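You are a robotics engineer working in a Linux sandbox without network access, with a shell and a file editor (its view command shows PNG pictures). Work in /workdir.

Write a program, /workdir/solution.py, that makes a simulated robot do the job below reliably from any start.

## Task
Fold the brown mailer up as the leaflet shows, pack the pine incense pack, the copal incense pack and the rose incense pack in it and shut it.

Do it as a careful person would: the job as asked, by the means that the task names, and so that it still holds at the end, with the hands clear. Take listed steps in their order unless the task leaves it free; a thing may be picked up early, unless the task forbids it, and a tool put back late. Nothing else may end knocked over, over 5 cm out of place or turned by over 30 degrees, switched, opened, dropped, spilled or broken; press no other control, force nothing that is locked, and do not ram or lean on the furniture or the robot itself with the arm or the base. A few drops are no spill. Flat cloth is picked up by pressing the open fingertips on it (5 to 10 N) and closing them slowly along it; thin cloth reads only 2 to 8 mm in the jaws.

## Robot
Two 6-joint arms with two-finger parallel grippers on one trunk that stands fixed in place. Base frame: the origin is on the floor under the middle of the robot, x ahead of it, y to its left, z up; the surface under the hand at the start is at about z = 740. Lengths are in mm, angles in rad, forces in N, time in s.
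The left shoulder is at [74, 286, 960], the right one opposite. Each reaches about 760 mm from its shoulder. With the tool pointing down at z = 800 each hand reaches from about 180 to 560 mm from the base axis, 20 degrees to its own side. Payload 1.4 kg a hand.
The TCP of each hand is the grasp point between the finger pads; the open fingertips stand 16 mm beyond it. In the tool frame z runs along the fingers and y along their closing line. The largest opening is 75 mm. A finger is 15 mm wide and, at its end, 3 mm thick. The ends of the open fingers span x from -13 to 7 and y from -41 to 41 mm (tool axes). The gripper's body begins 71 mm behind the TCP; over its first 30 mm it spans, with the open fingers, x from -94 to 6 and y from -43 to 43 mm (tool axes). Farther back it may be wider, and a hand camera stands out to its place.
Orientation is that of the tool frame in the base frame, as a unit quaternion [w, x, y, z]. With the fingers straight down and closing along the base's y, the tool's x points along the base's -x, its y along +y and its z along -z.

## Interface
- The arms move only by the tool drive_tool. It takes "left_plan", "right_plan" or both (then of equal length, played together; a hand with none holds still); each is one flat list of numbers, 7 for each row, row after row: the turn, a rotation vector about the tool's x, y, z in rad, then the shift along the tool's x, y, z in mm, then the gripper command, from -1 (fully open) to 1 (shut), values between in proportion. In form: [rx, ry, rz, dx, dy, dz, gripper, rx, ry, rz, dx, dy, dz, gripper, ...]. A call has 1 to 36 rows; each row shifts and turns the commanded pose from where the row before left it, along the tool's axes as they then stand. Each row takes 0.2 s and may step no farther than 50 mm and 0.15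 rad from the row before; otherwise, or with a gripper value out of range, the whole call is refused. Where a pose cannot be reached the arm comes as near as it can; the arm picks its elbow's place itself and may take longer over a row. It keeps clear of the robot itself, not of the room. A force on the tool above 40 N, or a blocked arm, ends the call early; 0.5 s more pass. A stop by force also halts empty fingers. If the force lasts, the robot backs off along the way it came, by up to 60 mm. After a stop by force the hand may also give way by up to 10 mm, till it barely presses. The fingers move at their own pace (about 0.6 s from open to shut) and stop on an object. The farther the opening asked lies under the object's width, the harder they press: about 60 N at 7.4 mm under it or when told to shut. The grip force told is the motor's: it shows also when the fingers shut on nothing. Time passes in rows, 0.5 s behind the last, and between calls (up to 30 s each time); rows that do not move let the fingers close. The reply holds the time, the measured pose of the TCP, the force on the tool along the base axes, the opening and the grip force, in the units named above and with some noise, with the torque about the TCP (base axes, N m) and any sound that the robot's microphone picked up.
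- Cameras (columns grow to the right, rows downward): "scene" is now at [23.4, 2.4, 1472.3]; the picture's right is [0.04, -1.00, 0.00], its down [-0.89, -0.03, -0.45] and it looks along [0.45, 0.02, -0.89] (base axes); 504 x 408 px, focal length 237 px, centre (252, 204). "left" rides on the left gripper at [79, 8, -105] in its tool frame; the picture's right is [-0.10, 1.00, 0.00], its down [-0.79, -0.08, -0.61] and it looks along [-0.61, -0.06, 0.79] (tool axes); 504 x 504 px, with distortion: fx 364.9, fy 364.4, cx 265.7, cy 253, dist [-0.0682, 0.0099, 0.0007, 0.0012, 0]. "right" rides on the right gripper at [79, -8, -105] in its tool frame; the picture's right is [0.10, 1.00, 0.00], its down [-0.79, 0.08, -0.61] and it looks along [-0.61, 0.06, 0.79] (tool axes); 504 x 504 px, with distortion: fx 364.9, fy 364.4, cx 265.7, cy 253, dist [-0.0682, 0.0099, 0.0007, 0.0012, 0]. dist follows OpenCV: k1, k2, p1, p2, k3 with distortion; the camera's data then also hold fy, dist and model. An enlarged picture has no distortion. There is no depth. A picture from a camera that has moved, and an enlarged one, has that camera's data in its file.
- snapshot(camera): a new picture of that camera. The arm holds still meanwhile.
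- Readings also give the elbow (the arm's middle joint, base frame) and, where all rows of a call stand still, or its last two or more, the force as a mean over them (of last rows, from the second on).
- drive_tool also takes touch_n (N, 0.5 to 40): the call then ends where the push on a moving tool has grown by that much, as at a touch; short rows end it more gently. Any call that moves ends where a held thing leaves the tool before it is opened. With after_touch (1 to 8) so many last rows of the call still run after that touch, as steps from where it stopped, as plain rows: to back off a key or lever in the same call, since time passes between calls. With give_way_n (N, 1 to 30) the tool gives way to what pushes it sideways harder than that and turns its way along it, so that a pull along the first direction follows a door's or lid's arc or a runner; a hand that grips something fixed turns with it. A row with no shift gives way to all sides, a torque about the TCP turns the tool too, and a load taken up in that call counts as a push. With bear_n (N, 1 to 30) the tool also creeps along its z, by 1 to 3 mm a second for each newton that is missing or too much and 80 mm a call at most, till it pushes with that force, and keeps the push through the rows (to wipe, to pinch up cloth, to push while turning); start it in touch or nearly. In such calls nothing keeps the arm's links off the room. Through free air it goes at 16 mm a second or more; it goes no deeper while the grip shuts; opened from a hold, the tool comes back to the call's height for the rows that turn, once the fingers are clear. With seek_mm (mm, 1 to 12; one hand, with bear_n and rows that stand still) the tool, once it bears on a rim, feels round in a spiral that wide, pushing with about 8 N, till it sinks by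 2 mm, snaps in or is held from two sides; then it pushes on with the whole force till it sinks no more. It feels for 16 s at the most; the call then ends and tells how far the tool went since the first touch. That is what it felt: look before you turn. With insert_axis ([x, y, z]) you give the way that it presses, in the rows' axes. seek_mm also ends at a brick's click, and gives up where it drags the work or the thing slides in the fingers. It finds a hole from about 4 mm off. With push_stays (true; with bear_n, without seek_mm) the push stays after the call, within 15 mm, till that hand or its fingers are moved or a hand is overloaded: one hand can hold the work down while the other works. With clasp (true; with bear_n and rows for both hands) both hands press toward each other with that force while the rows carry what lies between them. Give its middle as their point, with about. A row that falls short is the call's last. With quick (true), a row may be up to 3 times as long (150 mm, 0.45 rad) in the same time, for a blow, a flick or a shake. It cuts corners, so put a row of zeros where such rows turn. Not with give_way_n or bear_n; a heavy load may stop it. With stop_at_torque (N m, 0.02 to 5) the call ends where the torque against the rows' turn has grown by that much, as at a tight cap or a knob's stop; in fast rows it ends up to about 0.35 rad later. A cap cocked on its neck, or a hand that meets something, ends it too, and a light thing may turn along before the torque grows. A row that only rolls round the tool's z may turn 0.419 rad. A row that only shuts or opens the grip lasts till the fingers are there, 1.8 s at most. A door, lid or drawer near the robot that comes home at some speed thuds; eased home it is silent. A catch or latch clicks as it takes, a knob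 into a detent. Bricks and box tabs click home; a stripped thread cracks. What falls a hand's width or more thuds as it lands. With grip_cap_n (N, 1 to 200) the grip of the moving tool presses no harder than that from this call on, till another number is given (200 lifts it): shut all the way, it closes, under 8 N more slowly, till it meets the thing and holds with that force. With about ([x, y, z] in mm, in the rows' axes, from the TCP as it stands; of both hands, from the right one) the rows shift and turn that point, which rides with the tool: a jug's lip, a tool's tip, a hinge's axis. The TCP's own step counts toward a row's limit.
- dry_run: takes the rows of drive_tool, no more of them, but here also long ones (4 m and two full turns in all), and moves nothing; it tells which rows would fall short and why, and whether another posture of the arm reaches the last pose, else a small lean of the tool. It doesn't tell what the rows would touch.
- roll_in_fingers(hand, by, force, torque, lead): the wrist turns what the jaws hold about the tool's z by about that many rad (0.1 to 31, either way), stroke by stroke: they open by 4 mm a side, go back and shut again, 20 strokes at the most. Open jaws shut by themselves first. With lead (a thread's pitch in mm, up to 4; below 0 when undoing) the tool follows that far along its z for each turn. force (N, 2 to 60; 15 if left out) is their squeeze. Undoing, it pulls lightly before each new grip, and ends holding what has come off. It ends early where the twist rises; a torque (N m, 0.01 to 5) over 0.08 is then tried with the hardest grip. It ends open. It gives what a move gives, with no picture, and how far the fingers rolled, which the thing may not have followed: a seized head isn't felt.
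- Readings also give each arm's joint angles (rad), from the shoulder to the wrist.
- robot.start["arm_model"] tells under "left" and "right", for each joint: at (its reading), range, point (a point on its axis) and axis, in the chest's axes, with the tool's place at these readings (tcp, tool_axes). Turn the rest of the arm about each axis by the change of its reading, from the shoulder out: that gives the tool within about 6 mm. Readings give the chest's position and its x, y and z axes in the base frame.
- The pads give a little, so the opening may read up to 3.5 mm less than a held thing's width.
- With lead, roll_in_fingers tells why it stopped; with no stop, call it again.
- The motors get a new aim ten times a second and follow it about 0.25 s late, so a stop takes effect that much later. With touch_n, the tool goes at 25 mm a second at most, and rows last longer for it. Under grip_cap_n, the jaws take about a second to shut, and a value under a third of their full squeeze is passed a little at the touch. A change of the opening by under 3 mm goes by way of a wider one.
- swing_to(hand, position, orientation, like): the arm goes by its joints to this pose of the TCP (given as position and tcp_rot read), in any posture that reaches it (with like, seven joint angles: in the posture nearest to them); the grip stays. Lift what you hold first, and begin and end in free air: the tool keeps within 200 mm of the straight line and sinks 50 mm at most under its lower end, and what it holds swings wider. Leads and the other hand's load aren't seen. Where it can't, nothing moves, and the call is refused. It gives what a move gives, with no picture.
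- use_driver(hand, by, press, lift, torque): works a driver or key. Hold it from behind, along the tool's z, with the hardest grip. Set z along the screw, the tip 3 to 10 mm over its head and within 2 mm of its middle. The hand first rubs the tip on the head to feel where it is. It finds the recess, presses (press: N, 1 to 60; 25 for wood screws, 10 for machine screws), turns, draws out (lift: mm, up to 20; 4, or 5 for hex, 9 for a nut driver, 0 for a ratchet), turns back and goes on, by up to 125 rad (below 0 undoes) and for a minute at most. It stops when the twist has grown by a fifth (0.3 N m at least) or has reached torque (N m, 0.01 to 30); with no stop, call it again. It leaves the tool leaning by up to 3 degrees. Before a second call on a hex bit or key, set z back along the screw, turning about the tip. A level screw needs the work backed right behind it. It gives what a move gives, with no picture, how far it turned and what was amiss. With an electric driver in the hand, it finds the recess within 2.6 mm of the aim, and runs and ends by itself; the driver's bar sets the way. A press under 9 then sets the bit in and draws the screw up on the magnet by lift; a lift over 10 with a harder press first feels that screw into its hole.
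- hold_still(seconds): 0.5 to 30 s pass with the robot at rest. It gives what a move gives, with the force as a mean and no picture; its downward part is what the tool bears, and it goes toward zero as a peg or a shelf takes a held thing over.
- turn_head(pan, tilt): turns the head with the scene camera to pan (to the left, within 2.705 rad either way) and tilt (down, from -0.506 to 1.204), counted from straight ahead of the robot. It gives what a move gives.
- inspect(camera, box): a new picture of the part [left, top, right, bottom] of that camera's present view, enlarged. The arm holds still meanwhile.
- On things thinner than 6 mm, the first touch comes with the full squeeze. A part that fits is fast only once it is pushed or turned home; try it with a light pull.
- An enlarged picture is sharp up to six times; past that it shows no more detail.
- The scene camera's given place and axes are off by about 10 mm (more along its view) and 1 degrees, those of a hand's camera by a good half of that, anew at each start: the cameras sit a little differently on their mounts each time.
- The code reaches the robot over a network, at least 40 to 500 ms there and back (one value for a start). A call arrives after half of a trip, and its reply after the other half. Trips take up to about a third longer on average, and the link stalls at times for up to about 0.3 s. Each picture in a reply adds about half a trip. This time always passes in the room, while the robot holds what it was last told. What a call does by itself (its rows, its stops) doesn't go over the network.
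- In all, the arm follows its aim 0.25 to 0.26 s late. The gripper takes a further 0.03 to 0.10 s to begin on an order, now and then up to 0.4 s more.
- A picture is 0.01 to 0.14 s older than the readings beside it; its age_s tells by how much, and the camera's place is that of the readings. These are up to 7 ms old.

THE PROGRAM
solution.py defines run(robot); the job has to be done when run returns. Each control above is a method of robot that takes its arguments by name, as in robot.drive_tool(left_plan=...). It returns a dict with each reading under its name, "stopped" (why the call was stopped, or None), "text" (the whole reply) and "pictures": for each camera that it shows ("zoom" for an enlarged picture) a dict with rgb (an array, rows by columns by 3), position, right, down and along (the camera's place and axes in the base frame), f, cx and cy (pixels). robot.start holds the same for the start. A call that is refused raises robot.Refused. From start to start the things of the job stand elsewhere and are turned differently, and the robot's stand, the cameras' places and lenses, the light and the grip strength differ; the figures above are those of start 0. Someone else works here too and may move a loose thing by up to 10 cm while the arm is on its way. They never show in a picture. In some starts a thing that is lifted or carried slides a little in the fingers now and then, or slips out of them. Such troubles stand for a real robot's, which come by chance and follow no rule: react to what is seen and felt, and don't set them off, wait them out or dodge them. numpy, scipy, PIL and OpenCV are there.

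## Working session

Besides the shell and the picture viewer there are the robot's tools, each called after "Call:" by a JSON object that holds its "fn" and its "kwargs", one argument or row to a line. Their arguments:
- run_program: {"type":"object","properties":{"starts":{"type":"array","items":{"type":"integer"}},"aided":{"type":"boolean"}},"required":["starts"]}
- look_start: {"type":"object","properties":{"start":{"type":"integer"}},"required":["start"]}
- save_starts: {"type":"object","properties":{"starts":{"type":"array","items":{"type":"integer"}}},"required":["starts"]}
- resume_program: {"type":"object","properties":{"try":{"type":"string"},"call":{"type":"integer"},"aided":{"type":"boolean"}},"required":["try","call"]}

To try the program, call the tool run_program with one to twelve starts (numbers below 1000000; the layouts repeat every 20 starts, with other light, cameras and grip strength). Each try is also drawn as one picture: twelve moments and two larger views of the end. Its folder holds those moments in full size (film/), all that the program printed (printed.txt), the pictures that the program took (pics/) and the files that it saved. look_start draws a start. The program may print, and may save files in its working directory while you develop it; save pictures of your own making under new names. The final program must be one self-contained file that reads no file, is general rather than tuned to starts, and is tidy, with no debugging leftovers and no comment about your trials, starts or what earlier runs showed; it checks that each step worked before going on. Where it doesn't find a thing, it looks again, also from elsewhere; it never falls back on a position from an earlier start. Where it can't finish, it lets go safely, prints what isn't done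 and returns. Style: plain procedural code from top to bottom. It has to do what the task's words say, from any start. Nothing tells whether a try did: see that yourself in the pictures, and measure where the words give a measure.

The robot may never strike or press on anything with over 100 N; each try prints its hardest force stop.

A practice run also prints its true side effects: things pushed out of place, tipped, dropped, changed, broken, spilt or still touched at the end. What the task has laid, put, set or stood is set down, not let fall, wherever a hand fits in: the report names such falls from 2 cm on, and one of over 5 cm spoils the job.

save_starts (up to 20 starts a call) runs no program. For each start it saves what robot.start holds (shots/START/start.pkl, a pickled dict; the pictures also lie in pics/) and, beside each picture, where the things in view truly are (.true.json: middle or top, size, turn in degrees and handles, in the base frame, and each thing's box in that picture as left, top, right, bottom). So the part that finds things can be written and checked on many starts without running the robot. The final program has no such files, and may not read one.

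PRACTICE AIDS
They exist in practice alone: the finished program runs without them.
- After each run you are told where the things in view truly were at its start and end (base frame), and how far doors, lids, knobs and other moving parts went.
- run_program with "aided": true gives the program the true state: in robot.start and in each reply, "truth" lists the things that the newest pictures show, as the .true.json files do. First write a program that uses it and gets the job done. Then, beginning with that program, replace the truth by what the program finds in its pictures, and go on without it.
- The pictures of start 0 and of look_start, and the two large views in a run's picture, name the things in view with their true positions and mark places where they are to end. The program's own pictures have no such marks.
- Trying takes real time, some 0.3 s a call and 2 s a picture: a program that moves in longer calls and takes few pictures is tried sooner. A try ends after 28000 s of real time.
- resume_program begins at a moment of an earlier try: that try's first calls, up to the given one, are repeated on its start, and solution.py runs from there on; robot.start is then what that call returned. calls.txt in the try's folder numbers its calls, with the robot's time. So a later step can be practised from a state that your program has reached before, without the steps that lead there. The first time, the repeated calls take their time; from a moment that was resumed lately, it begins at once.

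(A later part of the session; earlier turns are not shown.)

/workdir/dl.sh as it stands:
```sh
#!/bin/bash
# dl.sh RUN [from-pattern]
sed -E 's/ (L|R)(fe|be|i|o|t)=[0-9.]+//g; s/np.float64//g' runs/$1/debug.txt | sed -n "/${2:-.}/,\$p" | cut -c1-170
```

```bash
cd /workdir && cat src/f_fold.py
```

```text
# ---------------------------------------------------------------- folding: shared means
# Places and directions are written for the left side and mirrored for the right.

CREASE_STIFFNESS = 0.064
PINCH_PRESS = 24.0
HOLD_PRESS = 24.0
ASLANT = 329.0, 49.0
STRAIGHT = 376.0
TURNED = vec(385, 5, 110)
PACKING = vec(384, 0, -4)


def mirrored(side, point):
    return vec(*point) * (1, SIDE[side], 1)


def mirrored_axes(side, R):
    return frame(mirrored(side, R[:, 2]), mirrored(side, R[:, 0]))


def leaning(side, lean, towards, camera):
    """Tool axes of a hand that leans from upright towards a compass direction (0: the lid, 90: its own side),
    with the camera towards another."""
    return frame(-mirrored(side, (sin(lean) * cos(towards), sin(lean) * sin(towards), cos(lean))),
                 mirrored(side, (cos(camera), sin(camera), 0)))


def box_goal(rig, tip, R, gap=0.0, force=NO_FORCE):
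    spin = rz(rig["box"][2])
    return in_room(rig["box"], tip), spin @ R, gap, spin @ force


def tip_in_box(rig, hand):
    return in_box(rig["box"], tip_pose(rig, hand)[0])


def set_after(angle):
    """The angle to which a crease springs back from a fold."""
    return float(np.clip(min(0.66 * angle - 12, 0.5 * angle - 2), 0, 71))


def crease_moment(name, rest, angle):
    """What it takes (N mm) to hold a crease that rests at one angle at another."""
    _, crease, outward, outline = PANELS[name]
    ends = [p @ vec(outward[1], outward[0]) for p in np.array(outline) if abs((p - crease) @ outward) < 0.1]
    return CREASE_STIFFNESS * np.ptp(ends) * max(angle - max(rest, set_after(angle)), 0)


def above(goal, height):
    """The same pose without force, drawn back along the fingers until it is this high over the table."""
    tip, R, gap, _ = goal
    return tip - R[:, 2] * (TABLE + height - tip[2]) / -R[2, 2], R, gap, NO_FORCE


def lifted(goal, height):
    return vec(*goal[0][:2], TABLE + height), goal[1], goal[2], NO_FORCE


def behind_lid(rig, hand):
    """While the blank lies aslant, its raised lid stands between the left hand's side and the floor."""
    return hand == "left" and 20 < rig["box"][2] < 80 and rig["folds"]["back"] > 25


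def hold_down(rig, hand, point, R, press=HOLD_PRESS, hover=14, level=CARD):
    """Pin the mailer to the table with shut fingertips."""
    goal = box_goal(rig, (*point, level + 3), R)
    travel(rig, **{hand: lifted(goal, 190 if behind_lid(rig, hand) else max(min(110, rig["goal"][hand][0][2] - TABLE), level + 45))})
    drive(rig, **{hand: [lifted(goal, level - CARD + hover)]})
    settle(rig, hand)
    rig["hold"] = hand, goal, press
    drive(rig, 70, **{hand: [goal, holding(rig, NO_FORCE)]})


def holding(rig, push):
    """The holding hand's goal while the other hand pushes the mailer with this force."""
    _, (tip, R, gap, _), press = rig["hold"]
    return tip, R, gap, vec(-0.7 * push[0], -0.7 * push[1], -press)


def drive_held(rig, speed, hand, path, **options):
    return drive(rig, speed, **options, **{hand: path, rig["hold"][0]: [holding(rig, goal[3]) for goal in path]})


def let_go(rig, height=110):
    hand, goal, _ = rig.pop("hold")
    free = goal[0], goal[1], 0.0, NO_FORCE
    drive(rig, 150, **{hand: [goal, free, moved(rig, hand, free, (0, 0, 14)), lifted(free, 190 if behind_lid(rig, hand) else height)]})


def stand_aside(rig, *hands):
    """The hands go out of the head camera's way, turning only once they are past the lid."""
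    near = {hand: 170 - SIDE[hand] * in_box(rig["box"], rig["goal"][hand][0])[1] for hand in hands or SIDE}
    if max(near.values()) > 40 and rig["folds"]["back"] > 70 and abs(rig["box"][2]) < 30:
        drive(rig, 220, **{hand: [moved(rig, hand, rig["goal"][hand], (0, max(way, 0), 0))] for hand, way in near.items()})
    travel(rig, **{hand: (vec(330, rig["box"][1] / 2 + 340 * SIDE[hand], 900 + 40 * behind_lid(rig, hand)), rx(-20 * SIDE[hand]) @ DOWN, rig["goal"][hand][2], NO_FORCE)
                   for hand in near})


def slide(rig, target):
    """Two fingertips on the table, set in notches of the blank's outline, take it along to a place (x, y, turn).

    The hands lean away from their shoulders as far as they reach, because then the tips neither dig in nor jump."""
    start = rig["box"]
    forwards = in_box(start, in_room(target, (0, -158, 0)))[0] > 0
    notches = {"left": vec(123, 134, 0), "right": vec(-55 if forwards else 55, -162, 0)}
    if in_room(start, notches["right"])[0] < 215:
        notches["right"], target = vec(123, -134, 0), (start + target) / 2

    def place(share):
        return start + (target - start) * (share ** (1.5 if target[0] > start[0] else 0.7), share, share)

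    def tip_goal(hand, tilt, share, height=0, press=0, pull=0):
        tip = in_room(place(share), notches[hand] + (0, 0, height))
        ahead = in_room(place(share), notches[hand]) - in_room(place(max(share - 0.1, 0)), notches[hand])
        R = turn(np.cross((0, 0, 1), tip - shoulder(hand)), tilt) @ rz(place(share)[2] / 2) @ leaning(hand, 9, 90, 90)
        return tip, R, 0.0, pull * ahead / max(np.linalg.norm(ahead), 0.7) - (0, 0, press)

    tilts = {hand: [next((tilt for tilt in range(24, -40, -3) if reachable(hand, tip_goal(hand, tilt, share), 0.28)), 24)
                    for share in (0, 0.5, 1)] for hand in SIDE}

    def both(*stages):
        return {hand: [tip_goal(hand, np.interp(stage[0], (0, 0.5, 1), tilt), *stage) for stage in stages] for hand, tilt in tilts.items()}

    travel(rig, **{hand: path[0] for hand, path in both((0, 80)).items()})
    drive(rig, 160, **both((0, 12)))
    settle(rig, *SIDE)
    drive(rig, 24, **both((0, 0, 2.5)))
    DEBUG("   table", [tip_in_box(rig, hand) for hand in SIDE], notches["right"])
    drive(rig, 60, **both(*[(share, 0, 2.8, 2.4) for share in np.linspace(0.05, 1, 8)]))
    for _ in range(3):
        lags = {hand: (rig["goal"][hand][0] - tip_pose(rig, hand)[0]) * (1, 1, 0) for hand in SIDE}
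        DEBUG("   slide", start, target, tilts, [tip_pose(rig, hand)[0] - rig["goal"][hand][0] for hand in SIDE], live(rig))
        if max(np.linalg.norm(lag) for lag in lags.values()) < 6:
            break
        drive(rig, 60, **{hand: [(*rig["goal"][hand][:3], rig["goal"][hand][3] + np.clip(0.11 * lag, -2, 2))] for hand, lag in lags.items()})
    rig["box"] = np.array(target, float)
    stood = {hand: (*tip_pose(rig, hand), 0.0, NO_FORCE) for hand in SIDE}
    drive(rig, 110, **{hand: [goal, moved(rig, hand, goal, (0, 6, 12)), moved(rig, hand, goal, (0, 14, 80))] for hand, goal in stood.items()})


def pinch_up(rig, side, name, edge, outward, camera, lean, roll, squeeze):
    """Raise a flat flap: one fingertip pins its crease, the other pinches its edge, and the hand rolls; tells if the pinch held."""
    out, span, wide, lead = vec(*outward, 0), 69.0, 73.0, 0.5
    upright = frame(-vec(*vec(*camera) * sin(lean), cos(lean)), (*camera, 0))
    away = rz(rig["box"][2]) @ mirrored(side, out)

    def rolled(angle, gap, press, rise=0, inwards=0):
        spin = turn(np.cross(out, (0, 0, 1)), angle + lead)
        inner = vec(*edge, CARD + rise) - out * (wide - 3.5 if angle < 0 else span - 1)
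        return box_goal(rig, mirrored(side, inner + spin @ out * (gap or span - 3) / 2),
                        mirrored_axes(side, spin @ upright), gap, mirrored(side, -inwards * out - (0, 0, press)))

    over = rolled(-2.5, wide, 0)
    travel(rig, **{side: above(over, 60)})
    drive(rig, **{side: [above(over, 9)]})
    settle(rig, side)
    wanted = 0.0
    for retry in range(5):
        over = rolled(-2.5, wide, 0)
        drive(rig, 70, **{side: [over, above(over, 11)] * (retry > 0) + [over, rolled(-2.5, wide, PINCH_PRESS)]})
        # The inner fingertip has to bear its share, or it slides when the jaws shut; the wrist's torque tells.
        for _ in range(4):
            drive(rig, 70, pause=1, **{side: [rolled(-2.5, wide, PINCH_PRESS, 0, 4)]})
            tip, R = tip_pose(rig, side)
            slope = np.degrees(R[2, 1] * np.sign(R[:, 1] @ away))
            outer_load = np.cross(away, (0, 0, 1)) @ rig["read"][side + "_ft_torque"]
            DEBUG("   load %.2f lead %.1f slope %.1f miss %.1f" % (outer_load, lead, slope, (tip - over[0]) @ away))
            if -0.55 < outer_load < 0.4:
                break
            lead += np.clip(1.5 * (outer_load + 0.1) + max(-2 - slope, 0), -2, 3)
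        # The jaws slope by the card's thickness if the outer fingertip stands on the table.
        miss, on_card = (tip - over[0]) @ away, slope > -1
        if abs(miss - wanted) < 3 and not on_card:
            break
        if on_card:
            wanted = max(wanted, miss + 3.5)
        rig["trim"][side] = rig["trim"][side] - 0.8 * (miss - wanted) * away
    while roll > 34 and not reachable(side, rolled(roll, 0.0, 0), clear=0):
        roll -= 2
    angles = np.linspace(6, roll, 7)
    grip(rig, side, 0.0, squeeze)
    for speed, part in ((12, (-0.1, 2)), (55, angles[:3]), (55, angles[3:]), (0, ())):
        gap = rig["read"][side + "_opening"]
        DEBUG("   pinch gap", gap, live(rig))
        if gap < span - 11:
            tip, R = tip_pose(rig, side)
            drive(rig, 140, cap=200, **{side: [above((tip, R, min(gap + 8, wide), NO_FORCE), tip[2] - TABLE + 12), above(over, 100)]})
            return False
        if speed:
            drive(rig, speed, **{side: [rolled(a, 0.0, PINCH_PRESS - 4 * (a > 3), 0, 3 * (a < 3)) for a in part]})
    rest = rig["folds"][name] = set_after(roll)
    drive(rig, 140, **{side: [rolled((roll + rest) / 2, 0.0, PINCH_PRESS - 2), rolled(rest, 0.0, 10)]})
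    grip(rig, side, 75.0)
    last = rolled(rest, 75.0, 0, 2)
    drive(rig, 140, cap=200, **{side: [last, above(last, 100)]})
    return True


def push_goal(rig, folds, name, spot, R, moment, lever, riding=(0, 0), clear=0.0):
    """Where shut fingertips push a panel at a flat spot, and with what force.

    While the panel lies flatter than riding[1] degrees its edge, at spot, rides on the fingers riding[0] behind their tips."""
    outward, normal = panel_directions(folds, name)
    back, face = panel_directions(dict(folds, **{name: max(folds[name], riding[1])}), name)
    stand_off = CARD / 2 + clear + 6.3 * abs(face @ R[:, 0]) + 2.7 * abs(face @ R[:, 1])
    tip = on_panel(folds, name, (*spot, CARD / 2)) - riding[0] * back - stand_off * face
    return box_goal(rig, tip, R, 0.0, 0.7 * moment / lever * normal)


def push_fold(rig, hand, name, goal_at, target, corrections=3):
    """Push a panel round to the target angle and ease it back; goal_at gives the hand's goal for an angle and a moment."""
    rest = rig["folds"][name]
    path = [goal_at(a, crease_moment(name, rest, a)) for a in np.linspace(rest, target, int((target - rest) / 12) + 2)]
    drive_held(rig, 90, hand, path)
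    goal, normal = path[-1], unit(path[-1][0] - goal_at(target - 2, crease_moment(name, rest, target))[0])
    for _ in range(corrections):
        short = (goal[0] - tip_pose(rig, hand)[0]) @ normal
        DEBUG("   push", name, "short %.1f" % short, "miss", in_box(rig["box"], goal[0]) - tip_in_box(rig, hand), rig["read"][hand + "_force"], goal[3])
        if short < 3:
            break
        goal = (*goal[:3], goal[3] + normal * min(0.3 * short, 3))
        drive_held(rig, 90, hand, [goal])
    PEEK(rig, hand)
    rest = max(rest, set_after(target))
    angles = np.linspace(target, rest - 7, int((target - rest) / 15) + 2)[1:]
    drive_held(rig, 160, hand, [goal_at(a, 0.6 * crease_moment(name, rest, a)) for a in angles])
    rig["folds"][name] = rest


def moved(rig, side, goal, step):
    """A goal without force, shifted by a step in the mailer's axes."""
    return goal[0] + rz(rig["box"][2]) @ mirrored(side, step), goal[1], goal[2], NO_FORCE


# ---------------------------------------------------------------- folding the tray

def lift_strip(rig, side):
    return pinch_up(rig, side, side + " inner", (-26, 260), (0, 1), (-1, 0), 14, 48, 10)


def lift_front(rig):
    hand = "left" if rig["box"][1] > -32 else "right"
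    return pinch_up(rig, hand, "front", (-118.5, -60 * SIDE[hand]), (-1, 0), (0, 1), 12, 40, 14)


def lid_corner_goal(rig, side, angle, moment):
    """Shut fingertips under the lid as it carries the back wall along: at its far corner, where there is most room,
    then nearer to the wall, so that the lid itself bends less."""
    u, v = np.interp(angle, (50, 92), (211, 145)), np.interp(angle, (30, 85), (84, -50))
    folds = dict(rig["folds"], back=angle, lid=moment * (u - 118.7) / (u - 47.5) / 18)
    return push_goal(rig, folds, "lid", (u, v * SIDE[side]), leaning(side, np.interp(angle, (6, 28), (58, 75)), 50, 130),
                     moment, u - 50, clear=np.interp(angle, (25, 80), (7, 2)))


def reach_under_lid(rig, side, angle):
    start = lid_corner_goal(rig, side, angle, 0)
    outside = moved(rig, side, start, (30, 42, 4))
    travel(rig, **{side: lifted(outside, max(110, outside[0][2] - TABLE))})
    drive(rig, 160, **{side: [moved(rig, side, outside, (0, 0, 10))]})
    settle(rig, side)
    drive(rig, 80, **{side: [outside, start]})


def push_lid_up(rig, side, target):
    for _ in range(2):
        push_fold(rig, side, "back", lambda angle, moment: lid_corner_goal(rig, side, angle, moment), target, 0)
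    drive(rig, 200, **{side: [moved(rig, side, rig["goal"][side], (40, 75, 0))]})


def lift_back(rig):
    """Pressing the raised front wall flat tips the blank, so that the other hand gets under the lid and pushes it up."""
    angle = max(rig["folds"]["back"], 7.0)
    if angle < 12:
        hold_down(rig, "right", (-90, -30), leaning("right", 24, 110, 120), 8, 28)
        reach_under_lid(rig, "left", angle); PEEK(rig, 0)
        let_go(rig, 40)
    hold_down(rig, "right", (-9, -88), leaning("right", 43, 140, 130), 19, 24)
    if angle >= 12:
        reach_under_lid(rig, "left", angle)
    rig["folds"]["back"] = angle
    push_lid_up(rig, "left", 114)
    let_go(rig)


def push_front(rig, side, target):
    """One push on the front wall from outside, as deep under its edge as the fingers get."""
    depth = min(71 * sin(rig["folds"]["front"]) - 3, 26)

    def goal_at(angle, moment):
        return push_goal(rig, dict(rig["folds"], front=angle), "front", (-118.5, -74), ry(-13) @ rz(-90) @ DOWN, moment / 2,
                         71 - depth * (angle > 64), (depth, 64))

    outside = moved(rig, side, goal_at(rig["folds"]["front"], 0), (-8 - 0.45 * depth, 0, 0))
    travel(rig, **{side: lifted(outside, 100)})
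    drive(rig, 140, **{side: [moved(rig, side, outside, (0, 0, 14))]})
    settle(rig, side)
    drive(rig, 80, **{side: [outside]})
    push_fold(rig, side, "front", goal_at, target)
    outside = moved(rig, side, rig["goal"][side], (-10, 0, 0))
    drive(rig, 200, **{side: [outside, lifted(outside, 100)]})


def push_ear(rig, side, wall, target):
    """Turn an ear in, from under its edge."""
    name, end = "%s %s ear" % (side, wall), {"front": -1, "back": 1}[wall]
    R = leaning(side, 46, 109, 160) if wall == "back" else leaning(side, 38, 82, 186)

    def goal_at(angle, moment):
        return push_goal(rig, dict(rig["folds"], **{name: angle}), name, (end * 89, 153 * SIDE[side]), R, moment,
                         43 - 16 * (angle > 50), (16, 50))

    start = goal_at(rig["folds"][name], 0)
    outside = moved(rig, side, start, (0, 26, 0))
    travel(rig, **{side: lifted(outside, 110)})
    drive(rig, 160, **{side: [outside]})
    settle(rig, side)
    drive(rig, 90, **{side: [start]})
    push_fold(rig, side, name, goal_at, target)
    outside = moved(rig, side, rig["goal"][side], (0, 22, 5))
    drive(rig, 200, **{side: [outside, above(outside, 110)]})


# The roll of a side wall: the folds of outer wall, top and inner wall; how far from its crease one fingertip touches
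# the inner wall; the hand's lean and opening; the force that it exerts (inwards, upwards).
ROLL = np.array([
    (0, 0, 8, 51, 36, 0, 0, 0), (12, 4, 22, 48, 40, 0, 0.3, 0.6), (30, 8, 36, 48, 47, 20, 0.8, 0.7),
    (46, 9, 40, 52, 53, 75, 1.2, 0.3), (62, 10, 45, 55, 55, 75, 1.5, -0.5), (74, 14, 56, 56, 48, 75, 1.2, -1.5),
    (80, 20, 72, 56, 33, 68, 1.3, -2.8), (83, 26, 86, 55, 26, 59, 1.3, -3.2), (85, 32, 100, 53, 15, 46, 1, -3),
    (88, 42, 113, 50, 3, 28, 0, -1), (90, 70, 107, 48, 0, 12, 0, 0)])
# Seating the rolled wall with the palm: the jaws' opening, the push and the hand's tilt.
SEATING = ((8.8, 20, 14), (8.8, 26, 14), (8.8, 31, 14), (13, 31, 14), (8.8, 31, 17), (13, 33, 12), (7.5, 33, 14), (13, 34, 17), (8.8, 34, 11))


def roll_goal(rig, side, outer, top, inner, reach, lean, gap, inwards, upwards):
    folds = dict(rig["folds"], **{side + " outer": outer, side + " top": top, side + " inner": inner})
    R = rx(-lean * SIDE[side]) @ DOWN
    touch = on_panel(folds, side + " inner", (-31, (191.1 + reach) * SIDE[side], -2.5 * (outer + top + inner < 140)))
    return box_goal(rig, touch + R[:, 1] * SIDE[side] * gap / 2, R, gap, mirrored(side, (0, -inwards, upwards))), folds


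def roll_side(rig, side):
    """Raise the outer wall and roll the inner one over the ears until its tab clicks into the floor."""
    path = [roll_goal(rig, side, *row)[0] for row in ROLL]
    outside = moved(rig, side, lifted(path[0], 7), (0, 28, 0))
    travel(rig, **{side: lifted(outside, 70)})
    drive(rig, 140, **{side: [lifted(outside, 14)]})
    settle(rig, side)
    drive(rig, 70, **{side: [outside, path[0]]})
    drive_held(rig, 70, side, path[1:])
    DEBUG("   roll miss", in_box(rig["box"], path[-1][0]) - tip_in_box(rig, side), live(rig))

    def seated(height, gap, press, tilt=14):
        return box_goal(rig, mirrored(side, (-32, 110, height)), ry(tilt) @ DOWN, gap, vec(0, 0, -press))

    clicks = rig["clicks"]
    drive_held(rig, 70, side, [seated(26, 8.8, 0), seated(7, 8.8, 10)])
    for gap, press, tilt in SEATING:
        drive_held(rig, 60, side, [seated(7, gap, press, tilt)], pause=1)
        DEBUG("   press", press, tip_in_box(rig, side), rig["read"][side + "_force"], live(rig))
        if rig["clicks"] > clicks and press > 20 and gap < 9:
            break
    rig["folds"].update({"%s %s" % (side, name): 90.0 for name in ("outer", "top", "inner", "front ear", "back ear")})
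    drive_held(rig, 120, side, [seated(12, 8.8, 0), seated(16, 26, 0), seated(40, 26, 0, 0), seated(110, 26, 0, -10)])
    return rig["clicks"] > clicks


def front_grip(rig, inner=-47.5, gap=0.0, force=NO_FORCE):
    """Upright jaws astride the front wall, the inner fingertip on the floor, the camera towards the wall's nearer end."""
    return box_goal(rig, (inner - gap / 2, rig["along"], CARD + 2), frame((0, 0, -1), (0, rig["along"], 0)), gap, vec(*force))


def keep_front(rig, hand):
    """The hand has the front wall in its jaws: it tells where the mailer is and holds it from now on."""
    drive(rig, 100, pause=1, **{hand: [front_grip(rig, force=(0, 0, -14))]})
    tip, R = tip_pose(rig, hand)
    spin = np.degrees(rotvec(R @ rig["goal"][hand][1].T)[2])
    rig["box"] = vec(*(tip + rz(spin) @ (in_room(rig["box"], (0, 0, 0)) - rig["goal"][hand][0]))[:2], rig["box"][2] + spin)
    DEBUG("   box", rig["box"], rig["read"][hand + "_opening"], live(rig))
    rig["hold"] = hand, front_grip(rig), 20


def square_front(rig):
    """Shut the right jaws on the leaning front wall, so that its ears snap under the side walls' tops."""
    rig["along"] = -20
    over = front_grip(rig, -36, 72.0)
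    travel(rig, right=lifted(over, 100))
    settle(rig, "right")
    drive(rig, 110, right=[over, front_grip(rig, -36, 72.0, (0, 0, -8))])
    drive(rig, 35, cap=200, right=[front_grip(rig, -42, 40.0, (-1, 0, -12)), front_grip(rig, -45, 22.0, (-2, 0, -18))])
    for twist, press in ((5, 25), (8, 29), (11, 32), (13, 32)):
        drive(rig, 45, pause=2, right=[front_grip(rig, force=(-twist, 0, -press))])
        tilt = np.degrees(np.arcsin((tip_pose(rig, "right")[1][:, 2] @ rz(rig["box"][2]))[0]))
        DEBUG("   square", twist, "tilt %.1f" % tilt, tip_in_box(rig, "right"), rig["read"]["right_opening"], live(rig))
        if tilt < 3 and 1 < rig["read"]["right_opening"] < 5:
            break
    else:
        raise Stopped("the front wall didn't snap upright")
    rig["folds"]["front"] = 90.0
    keep_front(rig, "right")


def prop_lid(rig):
    """Push the lid up as far as the back wall goes easily; its ears keep it there, and the tray no longer tips backwards."""
    rest = rig["folds"]["back"]
    reach_under_lid(rig, "left", rest - 5)
    drive_held(rig, 90, "left", [lid_corner_goal(rig, "left", angle, crease_moment("back", rest, angle)) for angle in np.linspace(rest, 78, 5)])
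    PEEK(rig, 0)
    drive(rig, 200, left=[moved(rig, "left", rig["goal"]["left"], (45, 10, 0)), moved(rig, "left", rig["goal"]["left"], (90, 75, 0))])
    PEEK(rig, 0)
    rig["folds"]["back"] = 72.0


def open_on_front(rig):
    return front_grip(rig, -33.5, min(28.0 + 90 * cos(rig["folds"]["front"]), 75.0))


def take_front(rig, hand, along=20):
    rig["along"] = along
    over = open_on_front(rig)
    travel(rig, **{hand: lifted(over, 100)})
    settle(rig, hand)
    drive(rig, 130, **{hand: [lifted(over, 12)]})
    drive(rig, 45, **{hand: [lifted(over, 5), lifted(front_grip(rig, -42, 10.0), 5)]})
    if not 1 < grip(rig, hand, 0.0) < 9:
        raise Stopped("the front wall isn't in the jaws")
    keep_front(rig, hand)


def leave_front(rig):
    """The outer finger gives way, so that the wall's spring doesn't shift the mailer."""
    hand, goal, _ = rig.pop("hold")
    over = open_on_front(rig)
    drive(rig, 80, pause=1, **{hand: [goal, lifted(front_grip(rig, -46, over[2]), 7)]})
    drive(rig, 130, **{hand: [lifted(over, 30), lifted(over, 110)]})


def carry(rig, *places):
    """Carry the mailer by its front wall through some places (x, y, turn)."""
    hand, places = rig["hold"][0], (rig["box"], *places)
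    way = [lifted(front_grip(dict(rig, box=a + (b - a) * share)), CARD + 9) for a, b in zip(places, places[1:]) for share in np.linspace(0, 1, 7)]
    drive(rig, 110, **{hand: way})
    settle(rig, hand)
    rig["box"] = np.array(places[-1], float)
    keep_front(rig, hand)


def over_lid(rig, u, gap):
    """The left hand above the upright lid of the mailer that is turned to the left."""
    return in_room(rig["box"], (u, 10, 252)), ry(-24) @ DOWN, gap, NO_FORCE


def square_back(rig):
    """With the lid to the left, push the back wall upright until its ears snap under the side walls' tops."""
    def pusher(u, force=0):
        return box_goal(rig, (u, -5, 63), leaning("left", 82, 0, 90), 0.0, vec(-force, 0, 0))

    start = 62 + 63 / np.tan(np.radians(rig["folds"]["back"] - 6))
    behind = max(start + 70, 80 + 228 * cos(rig["folds"]["back"] - 6))
    travel(rig, left=lifted(pusher(behind), 130))
    drive(rig, 160, left=[lifted(pusher(behind - 20), 70), pusher(start + 10)])
    settle(rig, "left")
    drive(rig, 70, left=[pusher(start), pusher(68, 4)], right=[front_grip(rig, force=(0, 0, -28))])
    for force in (13, 18, 22, 26, 30):
        drive(rig, 70, pause=1, left=[pusher(54, force)], right=[front_grip(rig, force=(0.2 * force, 0, -28))])
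        width = (tip_in_box(rig, "left") - tip_in_box(rig, "right"))[0]
        DEBUG("   square", force, "width %.1f" % width, tip_in_box(rig, "left"), tip_in_box(rig, "right"), live(rig))
        if width < 96:
            break
    rig["folds"].update(back=90.0 if width < 96 else 76.0, front=83.0)
    drive(rig, 160, left=[pusher(56), pusher(90), lifted(pusher(130), 130)], right=[front_grip(rig, force=(0, 0, -14))])
```

```bash
cd /workdir && cat src/g_packsee.py src/h_pack.py; ./dl.sh 078_start174 "== pack 0" | cut -c1-220 | head -50
```

```text
# ---------------------------------------------------------------- finding the packs
# A pack's place is (x, y, turn of its length).

PACK = vec(172, 36, 16)
PLAN_STEP = 4.0
PLAN = np.stack(np.broadcast_arrays(np.arange(100, 760, PLAN_STEP), np.arange(-660, 660, PLAN_STEP)[:, None], TABLE), -1)


def ramp(value, low, high):
    return np.clip((value - low) / (high - low), 0, 1)


def off_green(view):
    """The logarithms of a picture's red, green and blue, less those of the green table."""
    soft = np.log(cv2.GaussianBlur(view["rgb"].astype(np.float32), (0, 0), 1.0) + 4)
    green = soft[..., 1] - (soft[..., 0] + soft[..., 2]) / 2
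    green[(soft[..., 1] < 3.6) | (soft[..., 2] > soft[..., 1])] = 0
    return np.moveaxis(soft - np.median(soft[green > np.percentile(green, 94)], 0), -1, 0)


def pack_map(view):
    """How much each pixel looks like a pack: lighter and a little warmer than the green table."""
    r, g, b = off_green(view)
    return ramp(g, 0.1, 0.3) * ramp(r - g, 0.04, 0.14) * ramp(r - b, 0.46, 0.36) * (0.3 + 0.7 * ramp(r - b, 0.08, 0.18))


def pack_pattern(along, across):
    """Weights for points about a pack's middle: its body counts for it, a band round it against it."""
    body = ramp(abs(along), 88, 84) * ramp(abs(across), 20, 16)
    band = ramp(abs(along), 104, 100) * ramp(abs(across), 30, 26) - body
    return body / body.sum() - band / band.sum()


def pack_points(view, place):
    """The pixels of a pack and of a band round it, and how far along and across the pack they lie.

    Its outline is made by the top edges on the sides away from the camera, and by the bottom edges on the others."""
    along, across = np.meshgrid(np.arange(-104, 105, 2.0), np.arange(-30, 31, 2.0))
    eye = in_box(place, view["p"])
    away = np.where(abs(along) - abs(across) > (PACK[0] - PACK[1]) / 2, along * (along - eye[0]), across * (across - eye[1])) > 0
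    return project(view, in_room(place, np.stack([along, across, PACK[2] * away], -1))), along, across


def fit_pack(view, likeness, place):
    """The place near a guess where a pack matches the picture best, and how well it does."""
    pattern = pack_pattern(*pack_points(view, place)[1:])

    def match(place):
        return (sample(likeness, pack_points(view, place)[0], 0.3) * pattern).sum()

    for scale in (7, 3, 1.5, 0.7, 0.3):
        for step in (np.r_[rz(place[2])[:2, 0], 0], np.r_[rz(place[2])[:2, 1], 0] * min(3 / scale, 1), vec(0, 0, 0.7) * min(3 / scale, 1)):
            place = max((place + step * scale * move for move in (0, -1, 1, -2, 2)), key=match)
    return place, match(place)


def by_far_end(view, place):
    """A pack's place, corrected along its length by the end that lies away from a camera close by."""
    end = -np.sign(in_box(place, view["p"])[0])
    along, across = np.meshgrid(np.arange(50, 122.0), np.arange(-12, 13, 2.0))
    pale = sample(view["rgb"][..., 2].astype(np.float32), project(view, in_room(place, np.stack([end * along, across, 0 * along + PACK[2]], -1))), 0)
    drops = np.median(pale[:, :-4] - pale[:, 4:], 0)
    if drops.max() < 0.18 * np.median(pale[:, :10]):
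        return place
    return vec(*in_room(place, (end * (53 + drops.argmax() - PACK[0] / 2), 0, 0))[:2], place[2])


def standing_out(view, likeness, place):
    """How well something that matches a pack is set off on all four sides, as parts of other things are not."""
    pixels, along, across = pack_points(view, place)
    body = pack_pattern(along, across) > 0
    seen, pale = sample(likeness, pixels, 0.3), sample(view["rgb"].min(-1).astype(np.float32), pixels, 0)
    sides = [~body & side for side in (along > 88, along < -88, across > 20, across < -20)]
    beyond = sample(likeness, project(view, in_room(place, [[[(end * x, y, 8) for y in (-6, 0, 6)] for x in range(88, 136, 4)] for end in (-1, 1)])), 0)
    if max(pale[side].mean() for side in sides) > 0.84 * pale[body].mean() or beyond.max(2).min(1).max() > 0.42:
        return -1.0
    return seen[body].mean() - max(seen[side].mean() for side in sides)


def plan_of(view, image, height, outside):
    return sample(image.astype(np.float32), project(view, PLAN + (0, 0, height)), outside)


def packs_in(view, known):
    """The places of the packs in a picture, the best match first; one that lies at a known place needn't stand out."""
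    likeness = pack_map(view)
    plan = plan_of(view, likeness, PACK[2] / 2, 0.3)
    x, y = np.meshgrid(*[np.arange(-108, 109, PLAN_STEP)] * 2)
    turns = np.arange(-90, 90, 5.0)
    matches = np.array([cv2.filter2D(plan, -1, pack_pattern(x * cos(a) + y * sin(a), y * cos(a) - x * sin(a)).astype(np.float32))
                        for a in turns])
    found = []
    while matches.max() > 0.3 and len(found) < 10:
        k, row, column = np.unravel_index(matches.argmax(), matches.shape)
        guess = vec(*PLAN[row, column, :2], turns[k])
        place, match = fit_pack(view, likeness, guess)
        familiar = any((abs(in_box(other, (*place[:2], 0))[:2]) < (30, 12)).all() for other in known)
        found.append((place, (match + (0.55 if familiar else standing_out(view, likeness, place))) / 2))
        for spent in (guess, place):
            matches[:, (abs(in_box(spent, PLAN)[..., :2]) < (110, 27)).all(-1)] = 0
    DEBUG("   packs", *["%s %.2f" % pack for pack in found if pack[1] > 0.25])
    return [place for place, match in sorted(found, key=lambda pack: -pack[1]) if match > 0.4]


def next_pack(view, packs):
    """Pine, then copal, then rose: of their paper bands copal's is the bluest and rose's the reddest."""
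    red, _, blue = off_green(view)

    def redness(place):
        pixels, along, across = pack_points(view, place)
        return np.percentile(sample(red - blue, pixels, 1)[(abs(along) < 72) & (abs(across) < 9)], 12)

    return sorted(packs, key=redness)[len(packs) == 3]


# ---------------------------------------------------------------- moving packs

PACK_GRIP = 14.0
PACK_OFFSET = 10.0
PACK_GAP = 56.0


def pack_goal(hand, place, lean, height, gap, back=0.0):
    """Jaws across a pack, the camera on the robot's side, the hand leaning back along the pack."""
    heading = (place[2] + 20 * SIDE[hand] + 90) % 180 - 90 - 20 * SIDE[hand]
    return in_room((*place[:2], heading), (PACK_OFFSET - back, 0, height)), rz(heading) @ ry(-lean) @ DOWN, gap, NO_FORCE


def lean_for(hand, *places):
    """The least lean with which a hand reaches packs at all these places; None if there is none."""
    for lean in sorted(range(-24, 52, 4), key=abs):
        if all(reachable(hand, pack_goal(hand, place, lean, height, 0.0)) for place in places for height in (4, 95)):
            return lean


def holds_pack(rig, hand):
    return abs(rig["read"][hand + "_opening"] - PACK[1]) < 6


def pick_pack(rig, hand, place, lean):
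    """Pick a pack up if the hand's camera finds it at or near the place where it was seen."""
    for _ in range(2):
        travel(rig, pause=1, **{hand: pack_goal(hand, place, lean, 90, PACK_GAP, 40)})
        view = look(rig, hand)
        seen, match = fit_pack(view, pack_map(view), place)
        seen = by_far_end(view, seen)
        DEBUG("   pack", place, lean, seen - place, "%.2f" % match)
        if match < 0.4:
            return False
        if abs(seen - place).max() < 20:
            break
        place = seen
    else:
        return False
    drive(rig, 160, **{hand: [pack_goal(hand, seen, lean, 30, PACK_GAP)]})
    settle(rig, hand)
    drive(rig, 100, **{hand: [pack_goal(hand, seen, lean, 4, PACK_GAP)]})
    grip(rig, hand, 0.0, PACK_GRIP)
    gap = 0.0 if holds_pack(rig, hand) else PACK_GAP
    drive(rig, 140, pause=1, **{hand: [pack_goal(hand, seen, lean, height, gap) for height in (4, 70)]})
    return holds_pack(rig, hand)


def lay_pack(rig, hand, place, lean):
    drive(rig, 180, **{hand: [pack_goal(hand, place, lean, 60, 0.0), pack_goal(hand, place, lean, 26, 0.0)]})
    settle(rig, hand)
    drive(rig, 80, **{hand: [pack_goal(hand, place, lean, 4, 0.0)]})
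    grip(rig, hand, 50.0)
    drive(rig, 180, **{hand: [pack_goal(hand, place, lean, 90, 50.0)]})
    rig["packs"].append(place)


def move_pack(rig, hand, place, target):
    lean = lean_for(hand, place, target)
    if lean is not None and pick_pack(rig, hand, place, lean):
        lay_pack(rig, hand, target, lean)
        return True


def patch(place, *outline):
    """The cells of the table's plan inside an outline that is given in a place's axes."""
    corners = (in_room(place, np.c_[np.array(outline), np.zeros(len(outline))]) - PLAN[0, 0])[:, :2] / PLAN_STEP
    return cv2.fillPoly(np.zeros(PLAN.shape[:2], np.uint8), [np.round(corners).astype(np.int32)], 1) > 0


def oblong(place, length, width):
    return patch(place, *[(x * length / 2, y * width / 2) for x, y in ((1, 1), (1, -1), (-1, -1), (-1, 1))])


def grown(cells, by):
    return cv2.distanceTransform((~cells).astype(np.uint8), cv2.DIST_L2, 3) * PLAN_STEP <= by


def blank_patch(box, up_to=300):
    half = HALF_OUTLINE[HALF_OUTLINE[:, 0] < up_to]
    return patch(box, *half, *half[::-1] * (1, -1))


def strange_things(rig, view, packs):
    """Where something else than bare table, the mailer or a pack is seen."""
    r, g, b = off_green(view)
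    bare = plan_of(view, ((abs(r - g) < 0.11) & (abs(r - b) < 0.16) & (g < 0.55)) | (shadow_of(view, rig["box"], rig["folds"]) > 0), 0, 0) > 0.5
    for place in packs:
        bare |= oblong(place, PACK[0] + 16, PACK[1] + 16)
    strange = grown(~grown(bare, 9), 9)
    hidden = PLAN[0, :, 0] < 216
    strange[:, hidden] = strange[:, [hidden.sum()]]
    return strange


def working_room(start, y, slack):
    """The part of the table that the blank sweeps if it is folded at this y; with the low hands' part, less some slack."""
    aslant, straight = vec(ASLANT[0], y, ASLANT[1]), vec(STRAIGHT, y, 0)
    legs = ((start, aslant, 300), (aslant, aslant * (1, 1, 0), 120), (aslant * (1, 1, 0), straight, 120))
    swept = np.any([blank_patch(a + (b - a) * share, up_to) for a, b, up_to in legs for share in np.linspace(0, 1, 9)], 0)
    hands = oblong(straight - (20, 0, 0), 70, 580) | oblong((415, y + 270, 0), 120, 150) | grown(oblong(TURNED, 8, 8), 140)
    hands |= oblong(PACKING + (60, 0, 0), 190, 400)
    return swept, swept | ~grown(~hands, slack)


def free_spots(hand, place, taken, room):
    """Where to lay a pack, for each of some headings: far from the working room, clear of what is taken, within easy reach."""
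    clear = cv2.distanceTransform((~room).astype(np.uint8), cv2.DIST_L2, 3) * PLAN_STEP
    away = np.linalg.norm((PLAN - shoulder(hand))[..., :2], axis=-1)
    far = np.linalg.norm(PLAN[..., :2] - place[:2], axis=-1)
    middle, spots = PLAN[30, 30], []
    for heading in (0, -15, 15, -30, 30):
        body = oblong((*middle[:2], heading), PACK[0] + 4, PACK[1] + 4)[:61, :61].astype(np.uint8)
        jaws = body | oblong((*middle[:2], heading), 60, PACK_GAP + 14)[:61, :61]
        margin = cv2.erode(clear, body)
        cost = 0.8 * np.maximum(away - 495, 0) + 0.5 * np.maximum(290 - PLAN[..., 0], 0) + 0.03 * far + 0.2 * abs(heading) - np.minimum(margin, 70)
        cost[(margin < 8) | (cv2.dilate(taken.astype(np.uint8), jaws) > 0) | (PLAN[..., 0] < 230) | (away > 600)] = np.inf
        best = ((cost.flat[k], vec(*PLAN.reshape(-1, 3)[k, :2], heading)) for k in np.argsort(cost, None)[:12] if cost.flat[k] < np.inf)
        spots += islice((spot for spot in best if lean_for(hand, place, spot[1]) is not None), 1)
    return [spot for _, spot in sorted(spots, key=lambda spot: spot[0])]


def hand_for(rig, place):
    return "left" if place[1] > rig["box"][1] else "right"


def pack_moves(rig, packs, taken, room, thrifty):
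    """The moves that take the packs out of the working room, in their order; None if they find no place."""
    if not packs:
        return []
    place, hand = packs[0], hand_for(rig, packs[0])
    if thrifty and not (oblong(place, PACK[0] + 6, PACK[1] + 6) & room).any():
        return pack_moves(rig, packs[1:], taken | oblong(place, *PACK[:2] + 8), room, thrifty)
    for spot in free_spots(hand, place, np.any([taken] + [oblong(other, *PACK[:2] + 8) for other in packs[1:]], 0), room):
        later = pack_moves(rig, packs[1:], taken | oblong(spot, *PACK[:2] + 8), room, thrifty)
        if later is not None:
            return [(hand, place, spot)] + later


def plan_room(rig, view, packs, slack):
    """The handiest y at which the blank can be folded, and the moves of packs that this takes; None if there is none."""
    strange, plans = strange_things(rig, view, packs), []
    packs = sorted(packs, key=lambda place: (place[1] > rig["box"][1], -abs(place[1] - rig["box"][1])))
    for y in np.arange(-80, 71, 10.0):
        swept, room = working_room(rig["box"], y, slack)
        trouble = 0.25 * abs(y - np.clip(rig["box"][1] + 20, -40, 20)) + (swept & strange & ~grown(blank_patch(rig["box"]), 12)).sum()
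        for thrifty in (True, False):
            moves = pack_moves(rig, packs, strange, room, thrifty)
            if moves is not None:
                plans.append((trouble + sum(8 + 3 * max(abs(lean_for(hand, spot)) - 12, 0) for hand, _, spot in moves), y, moves))
    return min(plans, key=lambda plan: plan[0])[1:] if plans else None


def find_packs(rig, count):
    """The head's view of the table and the packs that lie outside the mailer; a second look is made with the arms elsewhere."""
    for wider in (0, 60):
        travel(rig, pause=1, **{hand: park_pose(hand, wider) for hand in SIDE})
        view = look_down(rig, vec(400, rig["box"][1], TABLE), 600)
        packs = [place for place in packs_in(view, rig["packs"]) if (abs(in_box(rig["box"], (*place[:2], 0))[:2]) > (85, 135)).any()][:count]
        if len(packs) == count:
            rig["packs"] = list(packs)
            break
    return view, packs


def slid_in_hand(rig, hand, lean):
    """How far a held pack has slid away from the camera, along its length."""
    tip, R, _, _ = pack_goal(hand, vec(0, 0, 0), lean, 4, 0.0)
    place, axes = true_mount(hand, rig["cal"][hand])
    view = dict(look(rig, hand), p=tip + R @ (place - TIP), R=R @ axes)
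    DEBUG("   in hand", by_far_end(view, vec(0, 0, 0)))
    return by_far_end(view, vec(0, 0, 0))[0]


def in_tray(rig, hand, lean, along, height, gap=0.0, press=0):
    """Jaws across the tray; the hand leans towards the front wall, so that its wrist keeps clear of the upright lid."""
    R = mirrored_axes(hand, ry(-19) @ rz(-90) @ ry(-lean) @ DOWN)
    return box_goal(rig, mirrored(hand, (5, along, height)), R, gap, vec(0, 0, -press))


def put_pack(rig, hand, place, lean, layer):
    """Take a held pack round the lid's wing and lay it on those in the tray; if the way is barred, back where it was."""
    level = np.clip(lean, -8, 16)
    low, high = CARD + PACK[2] * layer + (15, 11, 11)[layer], 108 + 80 * sin(abs(lean - level))
    u, v, _ = in_box(rig["box"], rig["goal"][hand][0])
    start = lifted(rig["goal"][hand], 100)
    clear = moved(rig, hand, start, (0, max(290 - abs(v), 0) * (u > -70), 0))
    beside = moved(rig, hand, above(in_tray(rig, hand, level, 0, low), high), (-40, 270, 0))
    try:
        drive(rig, 180, **{hand: [start, clear]})
        travel(rig, 180, 1, **{hand: beside})
        if not holds_pack(rig, hand):
            return False
        inside = in_tray(rig, hand, level, slid_in_hand(rig, hand, lean) - PACK_OFFSET, low)
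        drive(rig, 160, **{hand: [moved(rig, hand, above(inside, high), (-25, 0, 0)), above(inside, high)]})
        settle(rig, hand)
        if not holds_pack(rig, hand):
            drive(rig, 180, **{hand: [beside]})
            return False
        drive(rig, 90, **{hand: [inside]})
    except Stopped:
        drive(rig, 120, **{hand: [lifted(rig["goal"][hand], high), beside, clear]})
        lay_pack(rig, hand, place, lean)
        return False
    DEBUG("   put", tip_in_box(rig, hand), rig["read"][hand + "_opening"], live(rig))
    held = holds_pack(rig, hand)
    grip(rig, hand, 43.0)
    out = above(rig["goal"][hand], 104)
    drive(rig, 140, **{hand: [out, moved(rig, hand, out, (-40, 0, 0)), moved(rig, hand, out, (-50, 200, 20))]})
    return held


def packs_in_tray(rig):
    """Count the packs in the tray by the height at which a fingertip meets them."""
    over = above(in_tray(rig, "left", 0, 0, 56), 104)
    beside = moved(rig, "left", over, (-40, 220, 0))
    travel(rig, left=beside)
    drive(rig, 180, left=[moved(rig, "left", over, (-25, 0, 0)), over])
    for count in (3, 2, 1, 0):
        drive(rig, 50, left=[in_tray(rig, "left", 0, 0, max(PACK[2] * count - 6, 4))])
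        if tip_in_box(rig, "left")[2] > PACK[2] * count - 2 and rig["read"]["left_force"][2] > 4:
            break
    drive(rig, 140, left=[over, moved(rig, "left", over, (-40, 0, 0)), beside])
    return count
== pack 0 658s call 377
   packs [ 521.4 -273.8    0.2] 0.71 [ 291.6 -272.     0.6] 0.62 [255.9 404.8  30. ] 0.58 [629.6 -51.5 -90. ] 0.37 [ 614.3 -566.1  -28.4] 0.40
   locate [ 0.2  0.4 -0.1] {'back': 91, 'lid': 0} missed 0.000
   true | 379 -6 741 yaw -93 tilt 0 | mine [383.2  -6.8  -3.6]
   pack [255.9 404.8  30. ] -8 [-22.4 -14.2   0.5] 0.72
   pack [233.5 390.6  30.5] -8 [ 0.4 -0.8 -0.2] 0.67
   in hand [14.  0.  0.]
   put [ 5.1  2.  14.8] 35.7 B=90.1 F=90.3 Lw=0.9 | 464 -78 741 yaw -100 tilt 0
== pack 1 692s call 397
   packs [385.2   4.6  85.8] 0.81 [ 520.3 -274.2   -0.3] 0.61 [ 291.7 -272.3    0.5] 0.62 [ 614.3 -566.1  -28.4] 0.39
   locate [ 85.8 -70.4  -6.4] {'back': 91, 'lid': 0} missed 0.002
   true | 464 -78 741 yaw -100 tilt 0 | mine [469.  -77.2 -10. ]
   pack [ 291.7 -272.3    0.5] 0 [0.6 1.1 0. ] 0.68
   in hand [9. 0. 0.]
   put [ 2.7 -0.  30.3] 35.6 B=89.2 F=87.4 | 462 -78 741 yaw -100 tilt 0
== pack 2 720s call 415
   packs [385.3   4.7  85.8] 0.81 [ 520.4 -274.1   -0.6] 0.60 [473.9 -82.8  81.3] 0.76
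   locate [-2.1 -2.   0. ] {'back': 91, 'lid': -2} missed 0.000
   true | 462 -78 741 yaw -100 tilt 0 | mine [466.9 -79.2 -10. ]
   pack [385.3   4.7  85.8] 0 [-1.2  0.7  0. ] 0.65
   in hand [-12.   0.   0.]
   put [ -3.1 -17.7  46.8] 35.6 B=89.0 F=83.2 TUCK=-0.8 | 473 -82 741 yaw -101 tilt 0
   !! 749s stopped in row 13 (left hand): the arm was blocked; the commanded pose is now the measured one
STOPPED put_pack stopped in row 13 (left hand): the arm was blocked; the commanded pose is now the measured one
 left aim [-59.7 172.  118.7] at [-59.7 172.  118.7] F [-2.3, 1.6, -0.1] gap 42.6 stopped in row 13 (left hand): the arm was blocked; the commanded pose is now the measur
 right aim [-115.  -379.2  216.3] at [-115.  -379.2  216.3] F [-0.5, 0.4, -0.7] gap 74.6 stopped in row 13 (left hand): the arm was blocked; the commanded pose is now the
== pack 2 751s call 434
   packs [ 494.3 -273.8   -0.6] 0.66 [488.5 -88.4  82.1] 0.44
   locate [10.3 -4.4 -1.1] {'back': 91, 'lid': -2} missed 0.000
   true | 473 -82 741 yaw -101 tilt 0 | mine [477.2 -83.6 -11.1]
   pack [ 494.3 -273.8   -0.6] 0 [26.   2.8  0.5] 0.87
   pack [ 520.3 -271.    -0.1] 0 [ 0.4 -0.   0. ] 0.86
   in hand [-9.  0.  0.]
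   put [ 3.1 20.2 47.2] 35.7 B=85.1 F=79.7 | 545 -70 753 yaw -96 tilt 14
   locate [75.8 10.6  7.8] {'back': 87, 'lid': -2} missed 0.132
   locate [77.3 10.8  7.9] {'back': 88, 'lid': -3} missed 0.006
   true | 547 -72 741 yaw -93 tilt 0 | mine [554.4 -72.9  -3.2]
== turning the tray back 786s call 457
STOPPED turn_back the front wall isn't in the jaws
 left aim [-47.  20.   5.] at [-92.5  52.7  16.1] F [2.3, -3.5, 1.7] gap 0.0  
 right aim [-207.1 -320.8  160. ] at [-206.9 -321.   159. ] F [-0.5, -0.4, -0.2] gap 42.7  
   locate [-2.7 -1.4  0.2] {'back': 87, 'lid': -3} missed 0.016
   true | 547 -72 741 yaw -93 tilt 0 | mine [551.8 -74.2  -3. ]
== turning the tray back 806s call 466
STOPPED turn_back the front wall isn't in the jaws
 left aim [-47.  20.   5.] at [-87.7  49.9  17.3] F [-0.2, 0.4, 1.7] gap 0.0  
 right aim [-205.7 -313.4  160. ] at [-205.8 -313.9  158.8] F [0.8, -1.0, 0.8] gap 60.8  
   locate [ 0.4  0.2 -0. ] {'back': 87, 'lid': -3} missed 0.014
   true | 547 -72 741 yaw -93 tilt 0 | mine [552.2 -74.   -3. ]
== turning the tray back 824s call 475
```

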